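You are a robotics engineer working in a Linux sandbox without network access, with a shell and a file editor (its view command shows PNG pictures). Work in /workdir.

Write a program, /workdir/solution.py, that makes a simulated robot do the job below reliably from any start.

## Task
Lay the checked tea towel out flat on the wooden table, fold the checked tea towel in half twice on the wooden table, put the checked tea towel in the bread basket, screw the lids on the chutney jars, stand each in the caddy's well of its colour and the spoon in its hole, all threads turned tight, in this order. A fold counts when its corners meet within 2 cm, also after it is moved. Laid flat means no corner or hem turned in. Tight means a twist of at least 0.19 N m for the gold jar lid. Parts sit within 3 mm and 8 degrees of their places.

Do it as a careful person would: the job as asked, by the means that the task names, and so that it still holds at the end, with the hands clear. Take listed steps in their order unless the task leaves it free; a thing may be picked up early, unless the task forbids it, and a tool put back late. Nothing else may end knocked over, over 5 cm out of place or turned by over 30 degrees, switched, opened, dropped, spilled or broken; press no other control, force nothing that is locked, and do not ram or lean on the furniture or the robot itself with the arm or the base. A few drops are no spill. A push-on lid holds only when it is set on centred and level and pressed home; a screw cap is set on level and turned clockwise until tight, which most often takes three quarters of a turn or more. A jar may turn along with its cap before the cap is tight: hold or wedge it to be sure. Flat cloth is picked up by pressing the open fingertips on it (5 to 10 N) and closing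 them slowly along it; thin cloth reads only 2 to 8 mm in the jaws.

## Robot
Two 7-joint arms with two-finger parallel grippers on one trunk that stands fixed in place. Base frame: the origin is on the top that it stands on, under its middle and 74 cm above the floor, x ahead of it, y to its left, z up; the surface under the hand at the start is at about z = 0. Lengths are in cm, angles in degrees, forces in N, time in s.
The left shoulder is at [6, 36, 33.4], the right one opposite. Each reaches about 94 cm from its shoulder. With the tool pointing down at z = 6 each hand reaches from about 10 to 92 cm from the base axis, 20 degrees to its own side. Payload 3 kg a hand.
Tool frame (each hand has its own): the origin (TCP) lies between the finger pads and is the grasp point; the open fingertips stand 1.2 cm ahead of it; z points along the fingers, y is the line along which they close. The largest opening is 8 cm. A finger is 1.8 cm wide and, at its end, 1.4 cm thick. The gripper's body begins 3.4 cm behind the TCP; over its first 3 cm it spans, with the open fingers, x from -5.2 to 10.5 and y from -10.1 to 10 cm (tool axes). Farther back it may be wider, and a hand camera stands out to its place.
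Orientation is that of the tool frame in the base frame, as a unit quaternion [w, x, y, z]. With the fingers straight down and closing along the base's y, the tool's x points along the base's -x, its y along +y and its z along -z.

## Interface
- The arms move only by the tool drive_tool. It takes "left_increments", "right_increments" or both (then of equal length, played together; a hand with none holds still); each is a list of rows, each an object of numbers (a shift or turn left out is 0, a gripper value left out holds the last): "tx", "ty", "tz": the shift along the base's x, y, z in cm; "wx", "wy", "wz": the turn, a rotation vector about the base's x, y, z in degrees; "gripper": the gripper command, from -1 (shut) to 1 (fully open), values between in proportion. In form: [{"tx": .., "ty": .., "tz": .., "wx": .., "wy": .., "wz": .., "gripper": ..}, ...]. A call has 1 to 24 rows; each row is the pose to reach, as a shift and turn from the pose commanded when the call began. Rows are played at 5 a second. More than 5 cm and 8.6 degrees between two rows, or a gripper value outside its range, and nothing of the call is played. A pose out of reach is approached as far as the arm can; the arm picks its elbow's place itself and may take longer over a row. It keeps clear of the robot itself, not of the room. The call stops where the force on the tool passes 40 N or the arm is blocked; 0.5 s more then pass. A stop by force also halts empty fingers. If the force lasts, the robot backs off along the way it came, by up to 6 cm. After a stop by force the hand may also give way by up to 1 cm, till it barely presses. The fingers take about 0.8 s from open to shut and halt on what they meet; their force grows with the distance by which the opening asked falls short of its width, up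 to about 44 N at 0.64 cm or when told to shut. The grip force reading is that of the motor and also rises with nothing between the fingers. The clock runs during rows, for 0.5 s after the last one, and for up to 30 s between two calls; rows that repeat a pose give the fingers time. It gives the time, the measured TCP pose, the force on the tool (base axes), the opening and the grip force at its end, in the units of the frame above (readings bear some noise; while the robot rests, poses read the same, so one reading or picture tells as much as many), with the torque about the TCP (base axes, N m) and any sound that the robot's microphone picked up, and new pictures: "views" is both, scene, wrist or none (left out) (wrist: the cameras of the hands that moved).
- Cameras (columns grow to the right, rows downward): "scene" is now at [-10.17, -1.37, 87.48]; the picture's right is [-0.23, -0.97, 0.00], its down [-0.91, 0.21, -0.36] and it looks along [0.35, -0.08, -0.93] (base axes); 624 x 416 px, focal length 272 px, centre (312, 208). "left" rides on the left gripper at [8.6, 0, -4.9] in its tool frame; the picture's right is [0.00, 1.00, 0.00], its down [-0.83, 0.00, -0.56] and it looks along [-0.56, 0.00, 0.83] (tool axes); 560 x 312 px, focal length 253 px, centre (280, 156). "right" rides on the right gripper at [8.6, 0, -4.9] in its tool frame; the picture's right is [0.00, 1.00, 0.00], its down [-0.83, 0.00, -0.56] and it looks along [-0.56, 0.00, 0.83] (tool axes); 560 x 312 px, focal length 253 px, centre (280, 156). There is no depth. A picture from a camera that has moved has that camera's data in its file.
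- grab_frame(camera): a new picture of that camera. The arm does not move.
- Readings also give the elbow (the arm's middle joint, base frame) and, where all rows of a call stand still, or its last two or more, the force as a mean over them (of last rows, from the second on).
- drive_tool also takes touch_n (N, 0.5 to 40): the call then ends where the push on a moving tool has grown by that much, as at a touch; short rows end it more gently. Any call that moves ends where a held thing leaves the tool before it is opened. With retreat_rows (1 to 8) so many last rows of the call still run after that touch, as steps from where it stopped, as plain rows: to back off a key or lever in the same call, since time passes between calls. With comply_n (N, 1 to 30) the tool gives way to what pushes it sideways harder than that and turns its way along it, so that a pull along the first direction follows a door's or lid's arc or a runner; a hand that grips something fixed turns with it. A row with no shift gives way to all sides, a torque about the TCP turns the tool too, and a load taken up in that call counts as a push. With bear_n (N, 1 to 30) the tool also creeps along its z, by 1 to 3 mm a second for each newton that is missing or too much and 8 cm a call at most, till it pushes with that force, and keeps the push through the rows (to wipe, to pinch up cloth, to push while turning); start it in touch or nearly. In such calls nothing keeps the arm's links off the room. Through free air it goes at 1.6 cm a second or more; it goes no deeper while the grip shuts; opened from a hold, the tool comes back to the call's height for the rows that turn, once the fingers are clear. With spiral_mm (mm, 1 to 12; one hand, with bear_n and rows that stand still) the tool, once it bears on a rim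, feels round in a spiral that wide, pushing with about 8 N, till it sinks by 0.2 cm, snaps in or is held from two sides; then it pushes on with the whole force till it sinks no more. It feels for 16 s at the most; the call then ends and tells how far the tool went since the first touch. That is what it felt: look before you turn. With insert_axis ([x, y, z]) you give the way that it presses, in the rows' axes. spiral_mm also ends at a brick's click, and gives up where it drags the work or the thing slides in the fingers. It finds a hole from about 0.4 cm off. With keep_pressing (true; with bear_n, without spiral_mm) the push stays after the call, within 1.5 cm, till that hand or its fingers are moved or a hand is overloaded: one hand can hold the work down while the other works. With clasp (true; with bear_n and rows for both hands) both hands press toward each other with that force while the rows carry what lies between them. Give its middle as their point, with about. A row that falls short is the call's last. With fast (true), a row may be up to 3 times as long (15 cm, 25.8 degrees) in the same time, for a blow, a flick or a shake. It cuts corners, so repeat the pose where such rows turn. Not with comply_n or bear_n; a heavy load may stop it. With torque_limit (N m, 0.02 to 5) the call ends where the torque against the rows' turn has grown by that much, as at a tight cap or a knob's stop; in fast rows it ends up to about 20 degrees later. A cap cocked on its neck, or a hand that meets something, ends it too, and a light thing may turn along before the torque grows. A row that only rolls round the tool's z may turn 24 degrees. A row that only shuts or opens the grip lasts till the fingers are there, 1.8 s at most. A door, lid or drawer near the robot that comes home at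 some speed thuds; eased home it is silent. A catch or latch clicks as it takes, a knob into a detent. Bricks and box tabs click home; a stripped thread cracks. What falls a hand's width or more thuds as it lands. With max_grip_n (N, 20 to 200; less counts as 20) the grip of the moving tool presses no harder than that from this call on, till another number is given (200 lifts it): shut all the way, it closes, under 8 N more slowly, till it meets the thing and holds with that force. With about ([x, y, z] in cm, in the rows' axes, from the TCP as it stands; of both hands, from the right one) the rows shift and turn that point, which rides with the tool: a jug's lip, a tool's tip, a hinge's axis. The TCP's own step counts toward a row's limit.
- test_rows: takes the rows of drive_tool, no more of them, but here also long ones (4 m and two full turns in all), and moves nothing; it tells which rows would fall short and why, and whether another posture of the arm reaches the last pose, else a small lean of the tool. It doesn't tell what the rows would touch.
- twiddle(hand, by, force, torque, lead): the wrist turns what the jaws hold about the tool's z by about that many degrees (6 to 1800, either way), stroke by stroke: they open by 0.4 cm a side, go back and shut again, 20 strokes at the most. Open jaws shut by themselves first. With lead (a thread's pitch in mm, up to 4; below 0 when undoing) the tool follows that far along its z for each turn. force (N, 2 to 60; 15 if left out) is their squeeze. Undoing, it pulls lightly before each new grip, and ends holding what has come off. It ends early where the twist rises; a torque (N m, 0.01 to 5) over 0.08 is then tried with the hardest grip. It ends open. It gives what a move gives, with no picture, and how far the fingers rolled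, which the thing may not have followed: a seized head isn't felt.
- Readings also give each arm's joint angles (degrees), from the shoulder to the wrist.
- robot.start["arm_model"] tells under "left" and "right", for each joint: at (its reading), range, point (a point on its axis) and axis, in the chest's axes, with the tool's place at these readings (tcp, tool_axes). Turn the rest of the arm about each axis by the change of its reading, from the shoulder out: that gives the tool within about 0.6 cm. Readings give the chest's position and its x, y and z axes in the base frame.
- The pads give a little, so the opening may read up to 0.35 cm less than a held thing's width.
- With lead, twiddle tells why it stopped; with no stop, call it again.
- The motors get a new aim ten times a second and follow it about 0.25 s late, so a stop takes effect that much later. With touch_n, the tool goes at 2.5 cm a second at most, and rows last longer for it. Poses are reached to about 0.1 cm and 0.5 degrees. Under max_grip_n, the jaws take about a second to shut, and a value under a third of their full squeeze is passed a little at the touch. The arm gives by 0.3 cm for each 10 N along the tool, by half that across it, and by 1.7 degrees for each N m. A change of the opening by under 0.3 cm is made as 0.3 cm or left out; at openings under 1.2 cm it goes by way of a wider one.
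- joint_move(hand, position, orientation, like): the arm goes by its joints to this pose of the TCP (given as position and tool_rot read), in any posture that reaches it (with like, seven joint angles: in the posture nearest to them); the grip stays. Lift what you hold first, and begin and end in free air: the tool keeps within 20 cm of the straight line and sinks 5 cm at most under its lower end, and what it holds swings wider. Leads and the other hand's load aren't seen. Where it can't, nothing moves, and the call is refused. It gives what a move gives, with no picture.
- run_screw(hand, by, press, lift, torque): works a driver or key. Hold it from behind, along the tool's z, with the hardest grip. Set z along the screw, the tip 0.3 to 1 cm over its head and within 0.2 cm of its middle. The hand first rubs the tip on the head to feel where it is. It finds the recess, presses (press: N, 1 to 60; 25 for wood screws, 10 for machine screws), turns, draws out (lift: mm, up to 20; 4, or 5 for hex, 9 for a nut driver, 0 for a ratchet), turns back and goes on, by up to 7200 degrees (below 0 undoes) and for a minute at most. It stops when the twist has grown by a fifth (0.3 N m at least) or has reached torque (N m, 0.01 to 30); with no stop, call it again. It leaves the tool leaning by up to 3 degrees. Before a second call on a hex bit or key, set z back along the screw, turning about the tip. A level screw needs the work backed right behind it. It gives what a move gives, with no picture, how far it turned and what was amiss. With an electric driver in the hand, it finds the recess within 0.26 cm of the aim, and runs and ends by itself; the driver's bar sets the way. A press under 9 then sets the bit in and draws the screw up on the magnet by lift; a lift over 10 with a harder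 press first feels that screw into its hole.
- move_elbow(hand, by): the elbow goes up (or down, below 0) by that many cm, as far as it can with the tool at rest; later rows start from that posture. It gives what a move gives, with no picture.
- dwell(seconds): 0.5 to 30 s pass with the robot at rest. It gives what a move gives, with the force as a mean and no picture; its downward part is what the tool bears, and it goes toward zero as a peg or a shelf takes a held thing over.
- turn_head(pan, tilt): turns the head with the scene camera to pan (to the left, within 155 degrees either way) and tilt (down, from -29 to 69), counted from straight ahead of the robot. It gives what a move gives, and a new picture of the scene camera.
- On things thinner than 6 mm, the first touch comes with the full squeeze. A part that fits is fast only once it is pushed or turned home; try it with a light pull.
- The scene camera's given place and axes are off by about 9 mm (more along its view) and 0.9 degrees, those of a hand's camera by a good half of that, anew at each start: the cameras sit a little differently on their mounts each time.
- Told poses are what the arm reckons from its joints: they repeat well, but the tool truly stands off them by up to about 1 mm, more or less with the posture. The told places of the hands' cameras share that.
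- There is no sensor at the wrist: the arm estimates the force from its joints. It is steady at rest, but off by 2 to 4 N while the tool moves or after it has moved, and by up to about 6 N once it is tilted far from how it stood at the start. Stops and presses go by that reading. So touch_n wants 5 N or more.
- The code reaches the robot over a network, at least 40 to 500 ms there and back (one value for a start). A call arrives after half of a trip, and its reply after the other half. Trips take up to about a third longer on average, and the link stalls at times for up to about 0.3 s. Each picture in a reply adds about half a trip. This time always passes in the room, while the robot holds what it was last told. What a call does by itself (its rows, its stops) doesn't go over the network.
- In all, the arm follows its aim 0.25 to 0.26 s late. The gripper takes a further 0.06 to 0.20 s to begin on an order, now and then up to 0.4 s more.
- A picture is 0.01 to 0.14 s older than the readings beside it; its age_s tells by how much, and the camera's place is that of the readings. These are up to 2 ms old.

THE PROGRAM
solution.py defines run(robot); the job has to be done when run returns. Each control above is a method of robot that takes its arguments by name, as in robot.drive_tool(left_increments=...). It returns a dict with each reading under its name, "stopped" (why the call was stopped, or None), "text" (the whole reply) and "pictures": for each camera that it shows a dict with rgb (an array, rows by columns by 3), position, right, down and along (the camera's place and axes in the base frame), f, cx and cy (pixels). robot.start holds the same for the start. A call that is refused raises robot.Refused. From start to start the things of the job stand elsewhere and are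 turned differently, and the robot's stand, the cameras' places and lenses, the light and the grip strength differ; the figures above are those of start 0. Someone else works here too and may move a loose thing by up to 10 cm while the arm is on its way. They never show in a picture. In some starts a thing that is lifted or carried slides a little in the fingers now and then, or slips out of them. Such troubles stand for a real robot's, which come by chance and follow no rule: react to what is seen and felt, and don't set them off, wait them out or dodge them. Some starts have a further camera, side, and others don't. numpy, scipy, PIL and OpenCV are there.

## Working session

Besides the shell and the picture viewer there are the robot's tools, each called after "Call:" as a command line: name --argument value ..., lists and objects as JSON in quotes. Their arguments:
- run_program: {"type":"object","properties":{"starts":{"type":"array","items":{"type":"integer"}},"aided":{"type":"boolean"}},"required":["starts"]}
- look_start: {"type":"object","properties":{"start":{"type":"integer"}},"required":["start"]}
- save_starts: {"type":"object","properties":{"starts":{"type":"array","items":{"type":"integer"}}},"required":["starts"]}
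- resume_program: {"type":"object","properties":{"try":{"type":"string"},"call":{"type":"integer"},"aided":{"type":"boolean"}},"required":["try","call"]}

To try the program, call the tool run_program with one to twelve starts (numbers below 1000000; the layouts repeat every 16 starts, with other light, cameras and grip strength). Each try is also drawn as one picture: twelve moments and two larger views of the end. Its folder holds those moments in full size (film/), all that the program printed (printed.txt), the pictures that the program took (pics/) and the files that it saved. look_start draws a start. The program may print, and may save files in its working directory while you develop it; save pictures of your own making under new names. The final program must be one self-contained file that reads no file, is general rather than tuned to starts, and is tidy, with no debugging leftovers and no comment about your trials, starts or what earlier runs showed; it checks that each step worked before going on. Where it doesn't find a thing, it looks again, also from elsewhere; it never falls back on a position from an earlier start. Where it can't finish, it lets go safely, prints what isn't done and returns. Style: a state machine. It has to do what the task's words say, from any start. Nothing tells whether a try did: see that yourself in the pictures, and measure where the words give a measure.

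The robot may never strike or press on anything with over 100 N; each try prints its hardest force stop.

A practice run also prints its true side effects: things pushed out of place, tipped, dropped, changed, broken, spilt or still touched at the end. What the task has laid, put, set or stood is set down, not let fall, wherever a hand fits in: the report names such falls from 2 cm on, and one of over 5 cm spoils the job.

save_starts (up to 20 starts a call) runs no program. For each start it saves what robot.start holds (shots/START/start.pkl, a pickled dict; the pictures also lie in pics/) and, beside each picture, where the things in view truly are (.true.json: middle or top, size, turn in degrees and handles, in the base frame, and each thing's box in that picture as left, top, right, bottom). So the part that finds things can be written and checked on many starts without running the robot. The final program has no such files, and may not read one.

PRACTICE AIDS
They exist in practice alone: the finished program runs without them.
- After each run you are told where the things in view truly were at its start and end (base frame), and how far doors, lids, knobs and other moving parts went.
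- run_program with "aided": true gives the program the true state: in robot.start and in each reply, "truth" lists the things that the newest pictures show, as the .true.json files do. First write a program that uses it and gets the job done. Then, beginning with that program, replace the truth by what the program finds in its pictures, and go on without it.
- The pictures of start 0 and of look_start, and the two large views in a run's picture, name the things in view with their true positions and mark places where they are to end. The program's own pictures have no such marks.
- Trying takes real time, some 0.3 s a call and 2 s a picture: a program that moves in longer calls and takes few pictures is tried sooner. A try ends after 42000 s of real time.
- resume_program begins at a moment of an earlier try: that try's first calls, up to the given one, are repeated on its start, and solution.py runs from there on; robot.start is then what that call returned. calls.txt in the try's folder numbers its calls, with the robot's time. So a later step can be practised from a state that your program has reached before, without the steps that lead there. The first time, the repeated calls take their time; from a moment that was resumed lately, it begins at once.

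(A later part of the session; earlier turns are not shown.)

```bash
cd /workdir; cat runs/216_start128/log.txt | head -100; ls runs/216_start128; diff old/g_towel_before_ear.py src/g_towel.py
```

```text
survey  362.5 call 0
   look l True [55.86 29.41] 16.0x39.9 y-1.4 s0.54 e0.85 (64.5,49.0|0.89) (48.8,50.0|0.88) (47.9,9.2|0.88) (63.6,9.6|0.68) 
         open 0.50 top 1.8 [[61.7,10.2,1.6],[63.7,9.8,0.2],[64.4,48.7,0.1],[64.1,48.7,1.3]] 
stroke_corner  364.6 call 3
survey  374.9 call 8
   look l True [55.86 29.41] 16.1x39.9 y-1.3 s0.55 e0.93 (64.5,49.0|0.89) (47.8,9.2|0.87) (48.8,50.1|0.87) (63.7,9.2|0.86) 
         open 0.50 top 1.6 [[63.2,10.1,1.2],[63.6,9.7,0.2],[64.4,48.7,0.1],[64.1,48.7,1.3]] 
turn_strip  379.3 call 11
survey  392.6 call 16
   look o True [46.32 41.14] 40.1x16.1 y-11.7 s0.58 e0.94 (67.8,44.6|0.88) (64.3,29.3|0.88) (24.9,37.3|0.87) (28.0,52.8|0.86) 
         open 0.51 top 1.4 [[66.9,44.5,1.1],[67.3,44.8,0.2],[28.4,52.7,-0.2],[28.4,52.4,1.4]] 
bring_back  399.7 call 20
survey  410.5 call 25
   look o True [45.9  44.97] 40.0x16.2 y1.2 s0.64 e0.93 (65.9,37.2|0.90) (66.2,53.1|0.89) (25.7,36.4|0.83) (25.5,52.1|0.82) 
         open 0.51 top 1.5 [[65.4,52.8,0.9],[65.7,53.1,-0.3],[26.0,52.3,-0.5],[26.1,52.1,1.5]] 
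fold_again  413.0 call 28
   grip left 0.29
   shut c2 [26.2 52.5  0.8] 3:(0.0,0.0,0.1) 0:(39.2,0.3,0.1) 1:(39.5,0.6,-1.1) SPREAD 39.52 mid [46.0, 45.4, 0.2] w 0.29 2.70 call 35
   let go c2 [66.1 53.2  1. ] 3:(0.1,-0.7,-1.1) 0:(-0.6,-0.3,-1.3) 1:(-0.3,-0.2,-1.4) SPREAD 1.46 mid [55.7, 46.8, 0.6] w 2.38 2.70 call 40
open_flap  453.4 call 40
   look o True [55.91 45.37] 19.8x16.2 y-1.4 s3.42 e0.22 (65.7,37.1|0.90) (46.3,53.9|0.89) 
         open 0.25 top 3.3 [[65.5,52.9,-0.3],[65.8,53.0,-0.4],[66.1,53.2,1.0],[66.2,52.5,-0.1]] SPREAD 1.46
   look o True [56.39 45.37] 20.5x16.3 y-0.8 s0.47 e0.87 (46.2,37.2|0.90) (66.9,53.3|0.89) (46.3,53.9|0.89) (66.9,37.5|0.65) 
         open 0.25 top 2.6 [[65.6,53.0,0.1],[65.9,53.1,-0.2],[66.2,53.0,1.9],[66.3,52.9,0.2]] SPREAD 2.12
survey  487.3 call 57
   look o True [56.41 41.22] 20.5x16.2 y-0.9 s0.49 e0.89 (46.3,49.6|0.90) (46.0,33.2|0.89) (66.9,49.1|0.88) (66.8,33.2|0.69) 
         open 0.25 top 2.6 [[65.6,48.9,0.3],[66.0,49.0,0.1],[66.3,48.8,1.9],[66.4,48.7,0.5]] SPREAD 1.84
bring_back  489.7 call 60
survey  498.7 call 65
   look o True [55.4  45.17] 20.6x16.3 y-0.2 s0.45 e0.89 (45.3,37.0|0.89) (65.8,53.2|0.88) (45.3,53.6|0.88) (66.0,37.4|0.66) 
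         open 0.26 top 2.6 [[64.6,52.9,0.1],[64.9,53.0,-0.1],[65.2,52.9,1.9],[65.3,52.8,0.2]] SPREAD 2.02
end 68 959
calls.txt
film
film.png
log.txt
pics
printed.txt
solution.py
215,216c215,216
<         """The corners of the spread towel that stand up or are turned in."""
<         clean = self.towel.corners(0.66)
---
>         """The corners of the spread or halved towel that stand up or are turned in."""
>         clean = self.towel.corners(0.75 if self.stage == HALVED else 0.66)
378c378
<             return self.turn_strip
---
>             return self.stroke_corner if self.stroked < 2 and self.turned_corners() else self.turn_strip
510c510
<         """Strokes a corner of the spread towel outward."""
---
>         """Strokes a corner that does not lie flat outward."""
542c542
<         self.stage, self.place, self.smoothed = HALVED, fold.point(-half / 2), 0
---
>         self.stage, self.place, self.smoothed, self.stroked = HALVED, fold.point(-half / 2), 0, 0
```

```bash
cd /workdir; diff -r old/src_215 src; cat dev/tidy.sh
```

```text
diff -r old/src_215/g_towel.py src/g_towel.py
93a94
>         self.steps = []  # the states that the surveys have led to
153,154c154,157
<         here = self.worker.pose(hand)[:2]
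<         towel = Towel(self.worker.view(hand), here, 16.0)
---
>         here, view = self.worker.pose(hand)[:2], self.worker.view(hand)
>         towel = Towel(view, here, 16.0)
>         if not towel.found:  # most of it may show between the fingers
>             towel = Towel(view, here, 16.0, last_row=np.inf)
212,213c215,216
<         """The corners of the spread towel that stand up or are turned in."""
<         clean = self.towel.corners(0.66)
---
>         """The corners of the spread or halved towel that stand up or are turned in."""
>         clean = self.towel.corners(0.75 if self.stage == HALVED else 0.66)
362,363c365,372
<         """Looks at the towel and picks the step that brings it on from how it lies."""
<         towel = self.find_towel()
---
>         """Looks at the towel and goes on from how it lies. Where one step gets nowhere, it starts anew."""
>         self.steps.append(self.next_step(self.find_towel()))
>         if self.steps[-8:].count(self.steps[-1]) == 8:
>             self.stage, self.steps = CRUMPLED, [self.hang_from_corner]
>         return self.steps[-1]
> 
>     def next_step(self, towel):
>         """Notes the stage that the towel is at, and returns the state that brings it on."""
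369,370c378,380
<             return self.turn_strip
<         if self.misfit(FLAT) < 2.2 and self.box.centre[0] > CLEAR_AREA[0] and self.stroked < 3 and self.turned_corners():
---
>             return self.stroke_corner if self.stroked < 2 and self.turned_corners() else self.turn_strip
>         drawn_out = self.misfit(FLAT) < 2.2 and (self.box.centre[0] > CLEAR_AREA[0] or self.smoothed > 1)
>         if drawn_out and self.stroked < 3 and self.turned_corners():
495c505
<         self.smoothed += 1
---
>         self.smoothed, self.stroked = self.smoothed + 1, 0
500c510
<         """Strokes a corner of the spread towel outward."""
---
>         """Strokes a corner that does not lie flat outward."""
532c542
<         self.stage, self.place, self.smoothed = HALVED, fold.point(-half / 2), 0
---
>         self.stage, self.place, self.smoothed, self.stroked = HALVED, fold.point(-half / 2), 0, 0
#!/bin/bash
cd /workdir; cat src/[a-z]_*.py > solution.py; python3 -m pyflakes solution.py; grep -n -E "\blog\(|\bsee\(|open\(" solution.py | grep -v -E "np.log|wipe_open"; wc -l solution.py; md5sum solution.py
```

```bash
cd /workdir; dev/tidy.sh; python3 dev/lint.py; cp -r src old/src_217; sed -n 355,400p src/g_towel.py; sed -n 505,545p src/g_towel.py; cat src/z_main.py
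```

```text
2383 solution.py
a0466266b0c39f8825d955091c23648e  solution.py
unused ['run']
caddy_in unused ['places'] undefined []
self attrs undefined set()
long []
['"""A map of part of the table; rows run along y and columns along x."""', 'runs on from the towel\'s middle to a corner; it breaks where one layer ends on another."""', 'ell the worst patch of the rectangle shows one regular weave that runs along its sides."""', 'ches next to these corners, given for each hand. A hand that misses tries again, wider."""', 'at the towel and goes on from how it lies. Where one step gets nowhere, it starts anew."""', 'nds=2.0)  # from rest, a brisk start leaves the hem behind, so that it is not turned under', 'THREAD_DEPTH = 0.23  # a lid sinks at least this far as it runs down its thread', '"""Undoes a lid that would not run down, lifts it off and sets it on anew."""']
        """Strokes a corner flat with the shut fingers, and presses it where they touch at the stroke's end."""
        worker = self.worker
        worker.travel(hand, shifted(touch, -stroke, 4), over=touch[2] + 6, opening=0)
        worker.move(**{hand: [shifted(touch, -stroke, 0.7), shifted(touch, z=0.25)]}, step=1.0)
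        worker.move(**{hand: [shifted(touch, z=-0.25), shifted(touch, z=0.4)]}, step=0.3)
        worker.lift(hand, 8)

    # ---- states

    def survey(self):
        """Looks at the towel and goes on from how it lies. Where one step gets nowhere, it starts anew."""
        self.steps.append(self.next_step(self.find_towel()))
        if self.steps[-8:].count(self.steps[-1]) == 8:
            self.stage, self.steps = CRUMPLED, [self.hang_from_corner]
        return self.steps[-1]

    def next_step(self, towel):
        """Notes the stage that the towel is at, and returns the state that brings it on."""
        if self.stage == HALVED and self.misfit(HALVED) < 4 and WIDTH < self.box.depth < LENGTH - 0.4 and self.smoothed < 2:
            return self.stretch_strip
        if not self.keeps_shape():
            self.stage = FLAT if self.misfit(FLAT) < 1.0 and towel.evenness(self.box) > EVENNESS[FLAT] else CRUMPLED
        if self.stage == HALVED and self.box.breadth > self.box.depth:
            return self.stroke_corner if self.stroked < 2 and self.turned_corners() else self.turn_strip
        drawn_out = self.misfit(FLAT) < 2.2 and (self.box.centre[0] > CLEAR_AREA[0] or self.smoothed > 1)
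        if drawn_out and self.stroked < 3 and self.turned_corners():
            return self.stroke_corner
        if self.stage != CRUMPLED:
            if (np.abs(self.way_back()) > LEEWAY[self.stage]).any():
                return self.bring_back
            return {FLAT: self.fold_once, HALVED: self.fold_again, QUARTERED: self.take_corners}[self.stage]
        if self.laid and self.smoothed < 2 and self.misfit(FLAT) < 5.5:
            return self.smooth
        edge = towel.area > 0.57 * LENGTH * WIDTH and self.near_edge()
        if edge and self.laid < 3 and all(self.placed(hand, near_grasp(hand, edge[hand])) is not None for hand in HANDS):
            return self.lay_flat
        return self.hang_from_corner

    def fetch(self):
        """Draws a towel that the left hand cannot reach toward the middle of the table."""
        worker = self.worker
        worker.park("left")
        with contextlib.suppress(Setback):
            self.look_at_basket()
        corner = self.free_corner("right")
        if corner is None:
        self.smoothed, self.stroked = self.smoothed + 1, 0
        self.draw(np.clip(4.3 * away, ROOM[0] - corners.min(axis=0), ROOM[1] - corners.max(axis=0)))
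        return self.survey

    def stroke_corner(self):
        """Strokes a corner that does not lie flat outward."""
        corners = self.turned_corners()
        corner = corners[self.stroked % len(corners)]
        self.stroked += 1
        outward = np.sign(corner - self.box.centre)
        self.stroke_down("left", shifted(self.pressing(corner - outward, -3 * outward, 0, 0), z=0.3), 3 * outward)
        return self.survey

    def bring_back(self):
        """Slides the towel to where the hands can work on it."""
        shift, turn = self.way_back()[:2], self.way_back()[2]
        if norm(shift) < (2.5 if abs(turn) > LEEWAY[self.stage][2] else 0.35):  # cloth follows a small turn only while it slides
            shift = shift + 3.5 * unit(CLEAR_AREA - (5, 0) - PLACE[self.stage])
        self.draw(shift, turn)
        return self.survey

    def fold_once(self):
        """Lifts the near edge, which draws the far one within reach, and lays it on that."""
        worker, half = self.worker, WIDTH / 2
        fold = Fold(self.box.point(-half, 0), self.box.ahead)
        if not all(worker.is_free(fold.pose(hand, FLAP - 2.75, FINGERTIP)) for hand in HANDS):
            return self.bring_back
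        self.take_edge(fold)
        self.stage = CRUMPLED
        worker.carry(**fold.paths([(FLAP, 8), (2.5, 11.1), (2.0, 18.5)]), step=2.5)
        worker.carry(**fold.paths([(DRAWN_TO - half, 14.5)]), step=2.0)
        edge, way = self.far_edge(fold.point(DRAWN_TO), fold.way)
        flap = FLAP + float(np.clip(0.8 * (fold.point(DRAWN_TO) - edge) @ fold.way, -1.5, 1.5))
        fold, radius = Fold(edge, way), half - flap
        arc = [(along * radius - half, FINGERTIP + up * radius) for along, up in ((0.12, 1.14), (0.43, 0.94), (0.78, 0.48))]
        worker.carry(**fold.paths(arc + [(-flap - 0.9, 4.4), (-flap - 0.2, 3.1)]), step=2.0)
        self.wipe_open(fold, flap)
        self.stage, self.place, self.smoothed, self.stroked = HALVED, fold.point(-half / 2), 0, 0
        worker.park("right")
        for side, turn, length in ((-1, 0, 2.5), (1, 35, 3.5)):
            touch = pose(fold.point(-1.0, side * (LENGTH / 2 - 1.0)), FINGERTIP + 2.4 * PLY, heading(way) + turn - 90)


# ---------------------------------------------------------------- the state machine

def work_through(work, state, restart, patience):
    """Runs states till one returns None. After a setback it recovers and goes on from `restart`."""
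    for _ in range(patience):
        try:
            state = state()
        except (Setback, ValueError) as setback:  # a fit to an odd picture may have no solution
            print(f"{state.__name__}: {setback}")
            with contextlib.suppress(Setback):
                work.recover()
            state = restart
        if state is None:
            return True
    return False


def run(robot):
    worker = Worker(robot)
    towel, jars = TowelWork(worker), JarWork(worker)
    for work, state, patience in ((jars, jars.get_ready, 4), (towel, towel.survey, 150), (jars, jars.choose_step, 40)):
        if not work_through(work, state, state, patience):
            for let_go in (work.recover, jars.put_spoon_back):
                with contextlib.suppress(Setback):
                    let_go()
            break
    for hand in HANDS:
        with contextlib.suppress(Setback):
            worker.park(hand)
    undone = towel.undone() + jars.undone()
    print("Not done: " + "; ".join(undone) + "." if undone else "The job is done.")
python3.13: No module named pyflakes
```

Call:
run_program --starts '[120,129,130,131,132,133,134,135,136,137,138,139]'

```text
start 120: the program ran to its end; ended at 1013 s after 542 calls; force stops 0; side effects: none; picture: runs/217_start120/film.png
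truly, at the start (base frame, cm): checked tea towel middle [22.6, -24.2, 1.8], its own corners [[19.6, -16.6, 0.1], [14.1, -22.2, 2.0], [29.0, -35.4, 0.3], [36.9, -20.6, 0.1]], 31% lying open; wooden table top [36.9, -26.2, 0.0], turned -90.0 degrees; bread basket top [20.0, -59.3, 0.5], turned -90.0 degrees; wooden caddy middle [23.3, 1.8, 1.2], turned -78.0 degrees; cilantro chutney jar middle [31.3, 21.7, 3.0], turned -84.0 degrees; tomato chutney jar middle [23.5, 20.9, 3.0], turned -84.0 degrees; chutney spoon middle [19.9, 17.3, 6.3], turned -84.0 degrees; gold jar lid middle [15.7, 20.1, 1.1], turned -84.0 degrees; gold jar lid middle [8.0, 19.3, 1.1], turned -84.0 degrees; leaflet middle [65.6, -23.4, 13.3], turned -94.0 degrees; bread basket middle [20.0, -59.3, 2.0], turned -90.0 degrees
truly, at the end (base frame, cm): checked tea towel middle [21.6, -60.1, 0.9], its own corners [[30.5, -51.8, 0.8], [30.6, -51.5, 0.6], [29.7, -51.8, 1.7], [30.4, -52.3, 0.9]], 26% lying open; wooden table top [36.9, -26.2, 0.0], turned -90.0 degrees; bread basket top [20.0, -59.3, 0.5], turned -90.0 degrees; wooden caddy middle [23.3, 1.8, 1.2], turned -78.0 degrees; cilantro chutney jar middle [19.6, 0.9, 3.2], turned 52.0 degrees; tomato chutney jar middle [26.8, 2.5, 3.2], turned 57.0 degrees; chutney spoon middle [23.9, -1.1, 6.5], turned -74.0 degrees; gold jar lid middle [19.6, 0.9, 5.5], turned -7.0 degrees; gold jar lid middle [26.8, 2.5, 5.5], turned 34.0 degrees; bread basket middle [20.0, -59.3, 2.0], turned -90.0 degrees; leaflet middle [65.6, -23.4, 13.3], turned -94.0 degrees
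The job is done.

start 129: the program ran to its end; ended at 855 s after 508 calls; force stops 0; side effects: none; picture: runs/217_start129/film.png
truly, at the start (base frame, cm): checked tea towel middle [22.6, -24.2, 1.8], its own corners [[19.6, -16.6, 0.1], [14.1, -22.2, 2.0], [29.0, -35.4, 0.3], [36.9, -20.6, 0.1]], 31% lying open; wooden table top [36.9, -26.2, 0.0], turned -90.0 degrees; wooden caddy middle [23.9, 1.7, 1.2], turned -74.0 degrees; cilantro chutney jar middle [30.9, 18.0, 3.0], turned -93.0 degrees; tomato chutney jar middle [23.2, 18.5, 3.0], turned -93.0 degrees; chutney spoon middle [19.1, 15.5, 6.3], turned -93.0 degrees; gold jar lid middle [15.4, 18.9, 1.1], turned -93.0 degrees; gold jar lid middle [7.6, 19.4, 1.1], turned -93.0 degrees; leaflet middle [63.5, -19.4, 13.3], turned -84.0 degrees; bread basket middle [16.4, -58.5, 2.0], turned -92.0 degrees
truly, at the end (base frame, cm): checked tea towel middle [18.1, -59.5, 0.9], its own corners [[27.0, -51.9, 0.9], [27.2, -51.6, 0.7], [27.0, -51.4, 1.5], [27.4, -51.8, 1.0]], 25% lying open; wooden table top [36.9, -26.2, 0.0], turned -90.0 degrees; wooden caddy middle [23.9, 1.7, 1.2], turned -74.0 degrees; tomato chutney jar middle [27.5, 2.6, 3.2], turned 126.0 degrees; chutney spoon middle [24.6, -1.1, 6.5], turned -69.0 degrees; gold jar lid middle [20.3, 0.7, 5.5], turned 86.0 degrees; gold jar lid middle [27.5, 2.6, 5.5], turned 107.0 degrees; bread basket middle [16.4, -58.5, 2.0], turned -92.0 degrees
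The job is done.

start 130: the program ran to its end; ended at 907 s after 499 calls; force stops 0; side effects: none; picture: runs/217_start130/film.png
truly, at the start (base frame, cm): checked tea towel middle [22.6, -24.2, 1.8], its own corners [[19.6, -16.6, 0.1], [14.1, -22.2, 2.0], [29.0, -35.4, 0.3], [36.9, -20.6, 0.1]], 31% lying open; wooden table top [36.9, -26.2, 0.0], turned -90.0 degrees; bread basket top [21.6, -57.0, 0.5], turned -86.0 degrees; wooden caddy middle [20.5, 4.9, 1.2], turned -80.0 degrees; cilantro chutney jar middle [31.1, 20.7, 3.0], turned -82.0 degrees; tomato chutney jar middle [23.4, 19.6, 3.0], turned -82.0 degrees; chutney spoon middle [19.9, 15.9, 6.3], turned -82.0 degrees; gold jar lid middle [15.6, 18.5, 1.1], turned -82.0 degrees; gold jar lid middle [7.9, 17.4, 1.1], turned -82.0 degrees; leaflet middle [62.4, -21.5, 13.3], turned -91.0 degrees; bread basket middle [21.6, -57.0, 2.0], turned -86.0 degrees
truly, at the end (base frame, cm): checked tea towel middle [22.9, -57.5, 0.9], its own corners [[30.9, -48.3, 1.0], [31.1, -48.3, 0.8], [30.4, -48.4, 1.7], [31.1, -48.8, 1.1]], 26% lying open; wooden table top [36.9, -26.2, 0.0], turned -90.0 degrees; bread basket top [21.6, -57.0, 0.5], turned -86.0 degrees; wooden caddy middle [20.6, 4.9, 1.2], turned -80.0 degrees; cilantro chutney jar middle [16.9, 4.2, 3.2], turned 55.0 degrees; tomato chutney jar middle [24.3, 5.5, 3.2], turned 56.0 degrees; chutney spoon middle [21.1, 2.1, 6.5], turned -80.0 degrees; gold jar lid middle [16.9, 4.2, 5.5], turned -5.0 degrees; gold jar lid middle [24.3, 5.5, 5.5], turned 39.0 degrees; bread basket middle [21.6, -57.0, 2.0], turned -86.0 degrees; leaflet middle [62.4, -21.5, 13.3], turned -91.0 degrees
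The job is done.

start 131: the program ran to its end; ended at 974 s after 676 calls; force stops 2, the hardest at 48 N; side effects: none; picture: runs/217_start131/film.png
truly, at the start (base frame, cm): checked tea towel middle [22.6, -24.2, 1.8], its own corners [[19.6, -16.6, 0.1], [14.1, -22.2, 2.0], [29.0, -35.4, 0.3], [36.9, -20.6, 0.1]], 31% lying open; wooden table top [36.9, -26.2, 0.0], turned -90.0 degrees; wooden caddy middle [20.5, 2.7, 1.2], turned -87.0 degrees; cilantro chutney jar middle [31.0, 18.0, 3.0], turned -86.0 degrees; tomato chutney jar middle [23.2, 17.5, 3.0], turned -86.0 degrees; chutney spoon middle [19.5, 14.1, 6.3], turned -86.0 degrees; gold jar lid middle [15.4, 17.0, 1.1], turned -86.0 degrees; gold jar lid middle [7.7, 16.5, 1.1], turned -86.0 degrees; bread basket middle [21.6, -57.3, 2.0], turned -91.0 degrees; leaflet middle [65.6, -25.3, 13.3], turned -88.0 degrees
truly, at the end (base frame, cm): checked tea towel middle [23.5, -58.2, 0.9], its own corners [[31.8, -49.5, 0.9], [31.9, -49.3, 0.8], [32.0, -49.9, 1.6], [32.2, -50.1, 0.9]], 26% lying open; wooden table top [36.9, -26.2, 0.0], turned -90.0 degrees; wooden caddy middle [20.5, 2.8, 1.2], turned -87.0 degrees; cilantro chutney jar middle [16.8, 2.7, 3.2], turned 122.0 degrees; tomato chutney jar middle [24.2, 2.9, 3.2], turned 87.0 degrees; chutney spoon middle [20.8, -0.1, 6.5], turned -81.0 degrees; gold jar lid middle [16.8, 2.7, 5.5], turned -158.0 degrees; gold jar lid middle [24.2, 2.9, 5.5], turned -48.0 degrees; bread basket middle [21.6, -57.3, 2.0], turned -91.0 degrees; leaflet middle [65.6, -25.3, 13.3], turned -88.0 degrees
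cap_jar: the fingers missed the lid
The job is done.

start 132: the program ran to its end; ended at 944 s after 594 calls; force stops 0; side effects: none; picture: runs/217_start132/film.png
truly, at the start (base frame, cm): checked tea towel middle [22.6, -24.2, 1.8], its own corners [[19.6, -16.6, 0.1], [14.1, -22.2, 2.0], [29.0, -35.4, 0.3], [36.9, -20.6, 0.1]], 31% lying open; wooden table top [36.9, -26.2, 0.0], turned -90.0 degrees; bread basket top [20.5, -56.4, 0.5], turned -84.0 degrees; wooden caddy middle [23.6, 2.9, 1.2], turned -89.0 degrees; cilantro chutney jar middle [30.8, 17.1, 3.0], turned -97.0 degrees; tomato chutney jar middle [23.0, 18.1, 3.0], turned -97.0 degrees; chutney spoon middle [18.8, 15.4, 6.3], turned -97.0 degrees; gold jar lid middle [15.3, 19.1, 1.1], turned -97.0 degrees; gold jar lid middle [7.6, 20.1, 1.1], turned -97.0 degrees; leaflet middle [64.7, -18.5, 13.3], turned -90.0 degrees; bread basket middle [20.5, -56.4, 2.0], turned -84.0 degrees
truly, at the end (base frame, cm): checked tea towel middle [21.4, -57.1, 0.9], its own corners [[29.0, -47.8, 0.8], [29.3, -47.7, 0.6], [28.8, -47.9, 2.1], [29.2, -48.3, 0.9]], 26% lying open; wooden table top [36.9, -26.2, 0.0], turned -90.0 degrees; bread basket top [20.5, -56.4, 0.5], turned -84.0 degrees; wooden caddy middle [23.5, 3.0, 1.2], turned -89.0 degrees; cilantro chutney jar middle [19.8, 2.9, 3.2], turned 37.0 degrees; tomato chutney jar middle [27.3, 3.1, 3.2], turned -113.0 degrees; chutney spoon middle [23.6, 0.0, 6.5], turned -78.0 degrees; gold jar lid middle [19.8, 2.9, 5.5], turned -4.0 degrees; gold jar lid middle [27.3, 3.1, 5.5], turned -132.0 degrees; bread basket middle [20.5, -56.4, 2.0], turned -84.0 degrees
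stand_jar: stopped in row 3 (right hand): the held thing left the tool
The job is done.

start 133: the program ran to its end; ended at 868 s after 491 calls; force stops 0; side effects: none; picture: runs/217_start133/film.png
truly, at the start (base frame, cm): checked tea towel middle [22.6, -24.2, 1.8], its own corners [[19.6, -16.6, 0.1], [14.1, -22.2, 2.0], [29.0, -35.4, 0.3], [36.9, -20.6, 0.1]], 31% lying open; wooden table top [36.9, -26.2, 0.0], turned -90.0 degrees; wooden caddy middle [19.7, 2.0, 1.2], turned -118.0 degrees; cilantro chutney jar middle [31.1, 17.5, 3.0], turned -90.0 degrees; tomato chutney jar middle [23.3, 17.5, 3.0], turned -90.0 degrees; chutney spoon middle [19.4, 14.3, 6.3], turned -90.0 degrees; gold jar lid middle [15.5, 17.5, 1.1], turned -90.0 degrees; gold jar lid middle [7.7, 17.5, 1.1], turned -90.0 degrees; leaflet middle [63.0, -19.5, 13.3], turned -85.0 degrees; bread basket middle [17.9, -57.8, 2.0], turned -83.0 degrees
truly, at the end (base frame, cm): checked tea towel middle [19.0, -58.7, 0.9], its own corners [[26.5, -49.3, 0.8], [26.5, -49.2, 0.6], [26.0, -48.9, 1.4], [26.8, -49.2, 0.9]], 26% lying open; wooden table top [36.9, -26.2, 0.0], turned -90.0 degrees; wooden caddy middle [19.6, 1.9, 1.2], turned -118.0 degrees; cilantro chutney jar middle [16.3, 3.7, 3.2], turned 47.0 degrees; tomato chutney jar middle [22.9, 0.1, 3.2], turned 44.0 degrees; chutney spoon middle [18.2, -0.7, 6.5], turned -116.0 degrees; gold jar lid middle [16.3, 3.7, 5.5], turned -3.0 degrees; gold jar lid middle [22.9, 0.1, 5.5], turned 28.0 degrees; bread basket middle [17.9, -57.8, 2.0], turned -83.0 degrees
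The job is done.

start 134: the program ran to its end; ended at 883 s after 537 calls; force stops 0; side effects: none; picture: runs/217_start134/film.png
truly, at the start (base frame, cm): checked tea towel middle [22.6, -24.2, 1.8], its own corners [[19.6, -16.6, 0.1], [14.1, -22.2, 2.0], [29.0, -35.4, 0.3], [36.9, -20.6, 0.1]], 31% lying open; wooden table top [36.9, -26.2, 0.0], turned -90.0 degrees; wooden caddy middle [20.6, 4.2, 1.2], turned -80.0 degrees; cilantro chutney jar middle [31.3, 18.7, 3.0], turned -92.0 degrees; tomato chutney jar middle [23.5, 18.9, 3.0], turned -92.0 degrees; chutney spoon middle [19.5, 15.8, 6.3], turned -92.0 degrees; gold jar lid middle [15.7, 19.1, 1.1], turned -92.0 degrees; gold jar lid middle [7.9, 19.3, 1.1], turned -92.0 degrees; leaflet middle [63.0, -21.8, 13.3], turned -87.0 degrees; bread basket middle [22.2, -57.5, 2.0], turned -87.0 degrees
truly, at the end (base frame, cm): checked tea towel middle [24.3, -58.2, 0.9], its own corners [[32.4, -49.1, 0.9], [32.3, -49.0, 0.8], [32.1, -49.3, 1.6], [32.8, -50.0, 0.9]], 26% lying open; wooden table top [36.9, -26.2, 0.0], turned -90.0 degrees; wooden caddy middle [20.7, 4.1, 1.2], turned -80.0 degrees; tomato chutney jar middle [24.4, 4.8, 3.2], turned 46.0 degrees; chutney spoon middle [21.2, 1.2, 6.5], turned -74.0 degrees; gold jar lid middle [17.0, 3.5, 5.5], turned -7.0 degrees; gold jar lid middle [24.4, 4.8, 5.5], turned 24.0 degrees; bread basket middle [22.2, -57.5, 2.0], turned -87.0 degrees; leaflet middle [63.0, -21.8, 13.3], turned -87.0 degrees
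The job is done.

start 135: the program ran to its end; ended at 856 s after 525 calls; force stops 0; side effects: none; picture: runs/217_start135/film.png
truly, at the start (base frame, cm): checked tea towel middle [22.6, -24.2, 1.8], its own corners [[19.6, -16.6, 0.1], [14.1, -22.2, 2.0], [29.0, -35.4, 0.3], [36.9, -20.6, 0.1]], 31% lying open; wooden table top [36.9, -26.2, 0.0], turned -90.0 degrees; bread basket top [18.5, -58.3, 0.5], turned -86.0 degrees; wooden caddy middle [18.1, 4.0, 1.2], turned -104.0 degrees; cilantro chutney jar middle [30.9, 20.2, 3.0], turned -84.0 degrees; tomato chutney jar middle [23.2, 19.4, 3.0], turned -84.0 degrees; chutney spoon middle [19.6, 15.8, 6.3], turned -84.0 degrees; gold jar lid middle [15.4, 18.5, 1.1], turned -84.0 degrees; gold jar lid middle [7.7, 17.6, 1.1], turned -84.0 degrees; leaflet middle [64.2, -19.4, 13.3], turned -94.0 degrees; bread basket middle [18.5, -58.3, 2.0], turned -86.0 degrees
truly, at the end (base frame, cm): checked tea towel middle [20.0, -59.4, 0.9], its own corners [[27.7, -49.9, 0.9], [27.7, -50.0, 0.7], [27.4, -50.2, 1.5], [27.9, -50.3, 1.0]], 26% lying open; wooden table top [36.9, -26.2, 0.0], turned -90.0 degrees; bread basket top [18.5, -58.3, 0.5], turned -86.0 degrees; wooden caddy middle [18.1, 4.0, 1.2], turned -104.0 degrees; cilantro chutney jar middle [14.6, 4.8, 3.2], turned 52.0 degrees; tomato chutney jar middle [21.8, 3.1, 3.2], turned 53.0 degrees; chutney spoon middle [17.5, 1.3, 6.5], turned -102.0 degrees; gold jar lid middle [14.6, 4.8, 5.5], turned -6.0 degrees; gold jar lid middle [21.8, 3.1, 5.5], turned 36.0 degrees; bread basket middle [18.5, -58.3, 2.0], turned -86.0 degrees
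The job is done.

start 136: the program ran to its end; ended at 833 s after 510 calls; force stops 0; side effects: none; picture: runs/217_start136/film.png
truly, at the start (base frame, cm): checked tea towel middle [22.6, -24.2, 1.8], its own corners [[19.6, -16.6, 0.1], [14.1, -22.2, 2.0], [29.0, -35.4, 0.3], [36.9, -20.6, 0.1]], 31% lying open; wooden table top [36.9, -26.2, 0.0], turned -90.0 degrees; bread basket top [20.0, -59.3, 0.5], turned -90.0 degrees; wooden caddy middle [23.3, 1.8, 1.2], turned -78.0 degrees; cilantro chutney jar middle [31.3, 21.7, 3.0], turned -84.0 degrees; tomato chutney jar middle [23.5, 20.9, 3.0], turned -84.0 degrees; chutney spoon middle [19.9, 17.3, 6.3], turned -84.0 degrees; gold jar lid middle [15.7, 20.1, 1.1], turned -84.0 degrees; gold jar lid middle [8.0, 19.3, 1.1], turned -84.0 degrees; leaflet middle [65.6, -23.4, 13.3], turned -94.0 degrees; bread basket middle [20.0, -59.3, 2.0], turned -90.0 degrees
truly, at the end (base frame, cm): checked tea towel middle [21.4, -59.9, 0.9], its own corners [[30.2, -51.5, 0.8], [30.2, -51.5, 0.7], [29.6, -51.6, 1.8], [30.3, -51.9, 1.0]], 26% lying open; wooden table top [36.9, -26.2, 0.0], turned -90.0 degrees; bread basket top [20.0, -59.3, 0.5], turned -90.0 degrees; wooden caddy middle [23.3, 1.7, 1.2], turned -78.0 degrees; cilantro chutney jar middle [19.8, 0.9, 3.2], turned 53.0 degrees; tomato chutney jar middle [26.9, 2.4, 3.2], turned 53.0 degrees; chutney spoon middle [23.9, -1.2, 6.5], turned -72.0 degrees; gold jar lid middle [19.8, 0.9, 5.5], turned -6.0 degrees; gold jar lid middle [26.9, 2.4, 5.5], turned 36.0 degrees; bread basket middle [20.0, -59.3, 2.0], turned -90.0 degrees; leaflet middle [65.6, -23.4, 13.3], turned -94.0 degrees
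The job is done.

start 137: the program ran to its end; ended at 921 s after 494 calls; force stops 0; side effects: none; picture: runs/217_start137/film.png
truly, at the start (base frame, cm): checked tea towel middle [22.6, -24.2, 1.8], its own corners [[19.6, -16.6, 0.1], [14.1, -22.2, 2.0], [29.0, -35.4, 0.3], [36.9, -20.6, 0.1]], 31% lying open; wooden table top [36.9, -26.2, 0.0], turned -90.0 degrees; wooden caddy middle [20.8, 2.0, 1.2], turned -101.0 degrees; cilantro chutney jar middle [31.1, 17.5, 3.0], turned -90.0 degrees; tomato chutney jar middle [23.3, 17.5, 3.0], turned -90.0 degrees; chutney spoon middle [19.4, 14.3, 6.3], turned -90.0 degrees; gold jar lid middle [15.5, 17.5, 1.1], turned -90.0 degrees; gold jar lid middle [7.7, 17.5, 1.1], turned -90.0 degrees; leaflet middle [63.1, -25.7, 13.3], turned -81.0 degrees; bread basket middle [21.0, -57.7, 2.0], turned -86.0 degrees
truly, at the end (base frame, cm): checked tea towel middle [22.8, -58.4, 0.9], its own corners [[30.9, -49.6, 0.9], [31.3, -49.5, 0.7], [30.4, -49.3, 1.7], [31.3, -49.9, 0.9]], 26% lying open; wooden table top [36.9, -26.2, 0.0], turned -90.0 degrees; wooden caddy middle [20.8, 2.1, 1.2], turned -101.0 degrees; cilantro chutney jar middle [17.2, 2.8, 3.2], turned 59.0 degrees; tomato chutney jar middle [24.4, 1.4, 3.2], turned 46.0 degrees; chutney spoon middle [20.3, -0.8, 6.5], turned -93.0 degrees; gold jar lid middle [17.2, 2.8, 5.5], turned 11.0 degrees; gold jar lid middle [24.4, 1.4, 5.5], turned 27.0 degrees; bread basket middle [21.0, -57.7, 2.0], turned -86.0 degrees; leaflet middle [63.1, -25.7, 13.3], turned -81.0 degrees
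The job is done.

start 138: the program ran to its end; ended at 2319 s after 1180 calls; force stops 0; side effects: none; picture: runs/217_start138/film.png
truly, at the start (base frame, cm): checked tea towel middle [22.6, -24.2, 1.8], its own corners [[19.6, -16.6, 0.1], [14.1, -22.2, 2.0], [29.0, -35.4, 0.3], [36.9, -20.6, 0.1]], 31% lying open; wooden table top [36.9, -26.2, 0.0], turned -90.0 degrees; bread basket top [21.6, -58.2, 0.5], turned -94.0 degrees; wooden caddy middle [24.1, 3.7, 1.2], turned -100.0 degrees; cilantro chutney jar middle [31.3, 16.7, 3.0], turned -95.0 degrees; tomato chutney jar middle [23.5, 17.3, 3.0], turned -95.0 degrees; chutney spoon middle [19.3, 14.5, 6.3], turned -95.0 degrees; gold jar lid middle [15.7, 18.0, 1.1], turned -95.0 degrees; gold jar lid middle [8.0, 18.6, 1.1], turned -95.0 degrees; leaflet middle [66.2, -22.7, 13.3], turned -88.0 degrees; bread basket middle [21.6, -58.2, 2.0], turned -94.0 degrees
truly, at the end (base frame, cm): checked tea towel middle [23.0, -59.4, 1.3], its own corners [[32.9, -53.1, 1.4], [29.7, -52.8, 2.4], [33.3, -52.1, 0.6], [32.3, -52.2, 0.8]], 25% lying open; wooden table top [36.9, -26.2, 0.0], turned -90.0 degrees; bread basket top [21.6, -58.2, 0.5], turned -94.0 degrees; wooden caddy middle [24.1, 3.8, 1.2], turned -100.0 degrees; cilantro chutney jar middle [20.5, 4.5, 3.2], turned 42.0 degrees; tomato chutney jar middle [27.8, 3.2, 3.2], turned 42.0 degrees; chutney spoon middle [23.5, 1.0, 6.5], turned -93.0 degrees; gold jar lid middle [20.5, 4.5, 5.5], turned -8.0 degrees; gold jar lid middle [27.8, 3.2, 5.5], turned 25.0 degrees; bread basket middle [21.6, -58.2, 2.0], turned -94.0 degrees
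stretch_diagonal: the left hand fell short of [41.0, 44.2, 12.0, -91.5, 4.1, -0.1]
stretch_diagonal: there is no room for the hand at the towel
hang_from_corner: the towel is no longer where it was
stroke_corner: there is no room for the hand at the towel
stroke_corner: there is no room for the hand at the towel
stroke_corner: there is no room for the hand at the towel
The job is done.

start 139: the program ran to its end; ended at 1228 s after 698 calls; force stops 0; side effects: none; picture: runs/217_start139/film.png
truly, at the start (base frame, cm): checked tea towel middle [22.6, -24.2, 1.8], its own corners [[19.6, -16.6, 0.1], [14.1, -22.2, 2.0], [29.0, -35.4, 0.3], [36.9, -20.6, 0.1]], 31% lying open; wooden table top [36.9, -26.2, 0.0], turned -90.0 degrees; wooden caddy middle [23.4, 5.2, 1.2], turned -102.0 degrees; cilantro chutney jar middle [31.3, 18.0, 3.0], turned -89.0 degrees; tomato chutney jar middle [23.5, 18.0, 3.0], turned -89.0 degrees; chutney spoon middle [19.6, 14.7, 6.3], turned -89.0 degrees; gold jar lid middle [15.7, 17.9, 1.1], turned -89.0 degrees; gold jar lid middle [7.9, 17.8, 1.1], turned -89.0 degrees; bread basket middle [20.9, -57.5, 2.0], turned -90.0 degrees; leaflet middle [65.8, -23.5, 13.3], turned -91.0 degrees
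truly, at the end (base frame, cm): checked tea towel middle [22.2, -58.1, 1.0], its own corners [[30.2, -49.6, 1.7], [30.3, -49.9, 1.3], [30.4, -49.3, 1.0], [30.3, -49.5, 0.6]], 26% lying open; wooden table top [36.9, -26.2, 0.0], turned -90.0 degrees; wooden caddy middle [23.4, 5.0, 1.2], turned -103.0 degrees; cilantro chutney jar middle [19.8, 5.7, 3.2], turned 47.0 degrees; tomato chutney jar middle [27.0, 4.2, 3.2], turned 47.0 degrees; chutney spoon middle [22.7, 2.1, 6.5], turned -99.0 degrees; gold jar lid middle [19.8, 5.7, 5.5], turned -2.0 degrees; gold jar lid middle [27.0, 4.2, 5.5], turned 31.0 degrees; bread basket middle [20.9, -57.5, 2.0], turned -90.0 degrees; leaflet middle [65.8, -23.5, 13.3], turned -91.0 degrees
The job is done.
```

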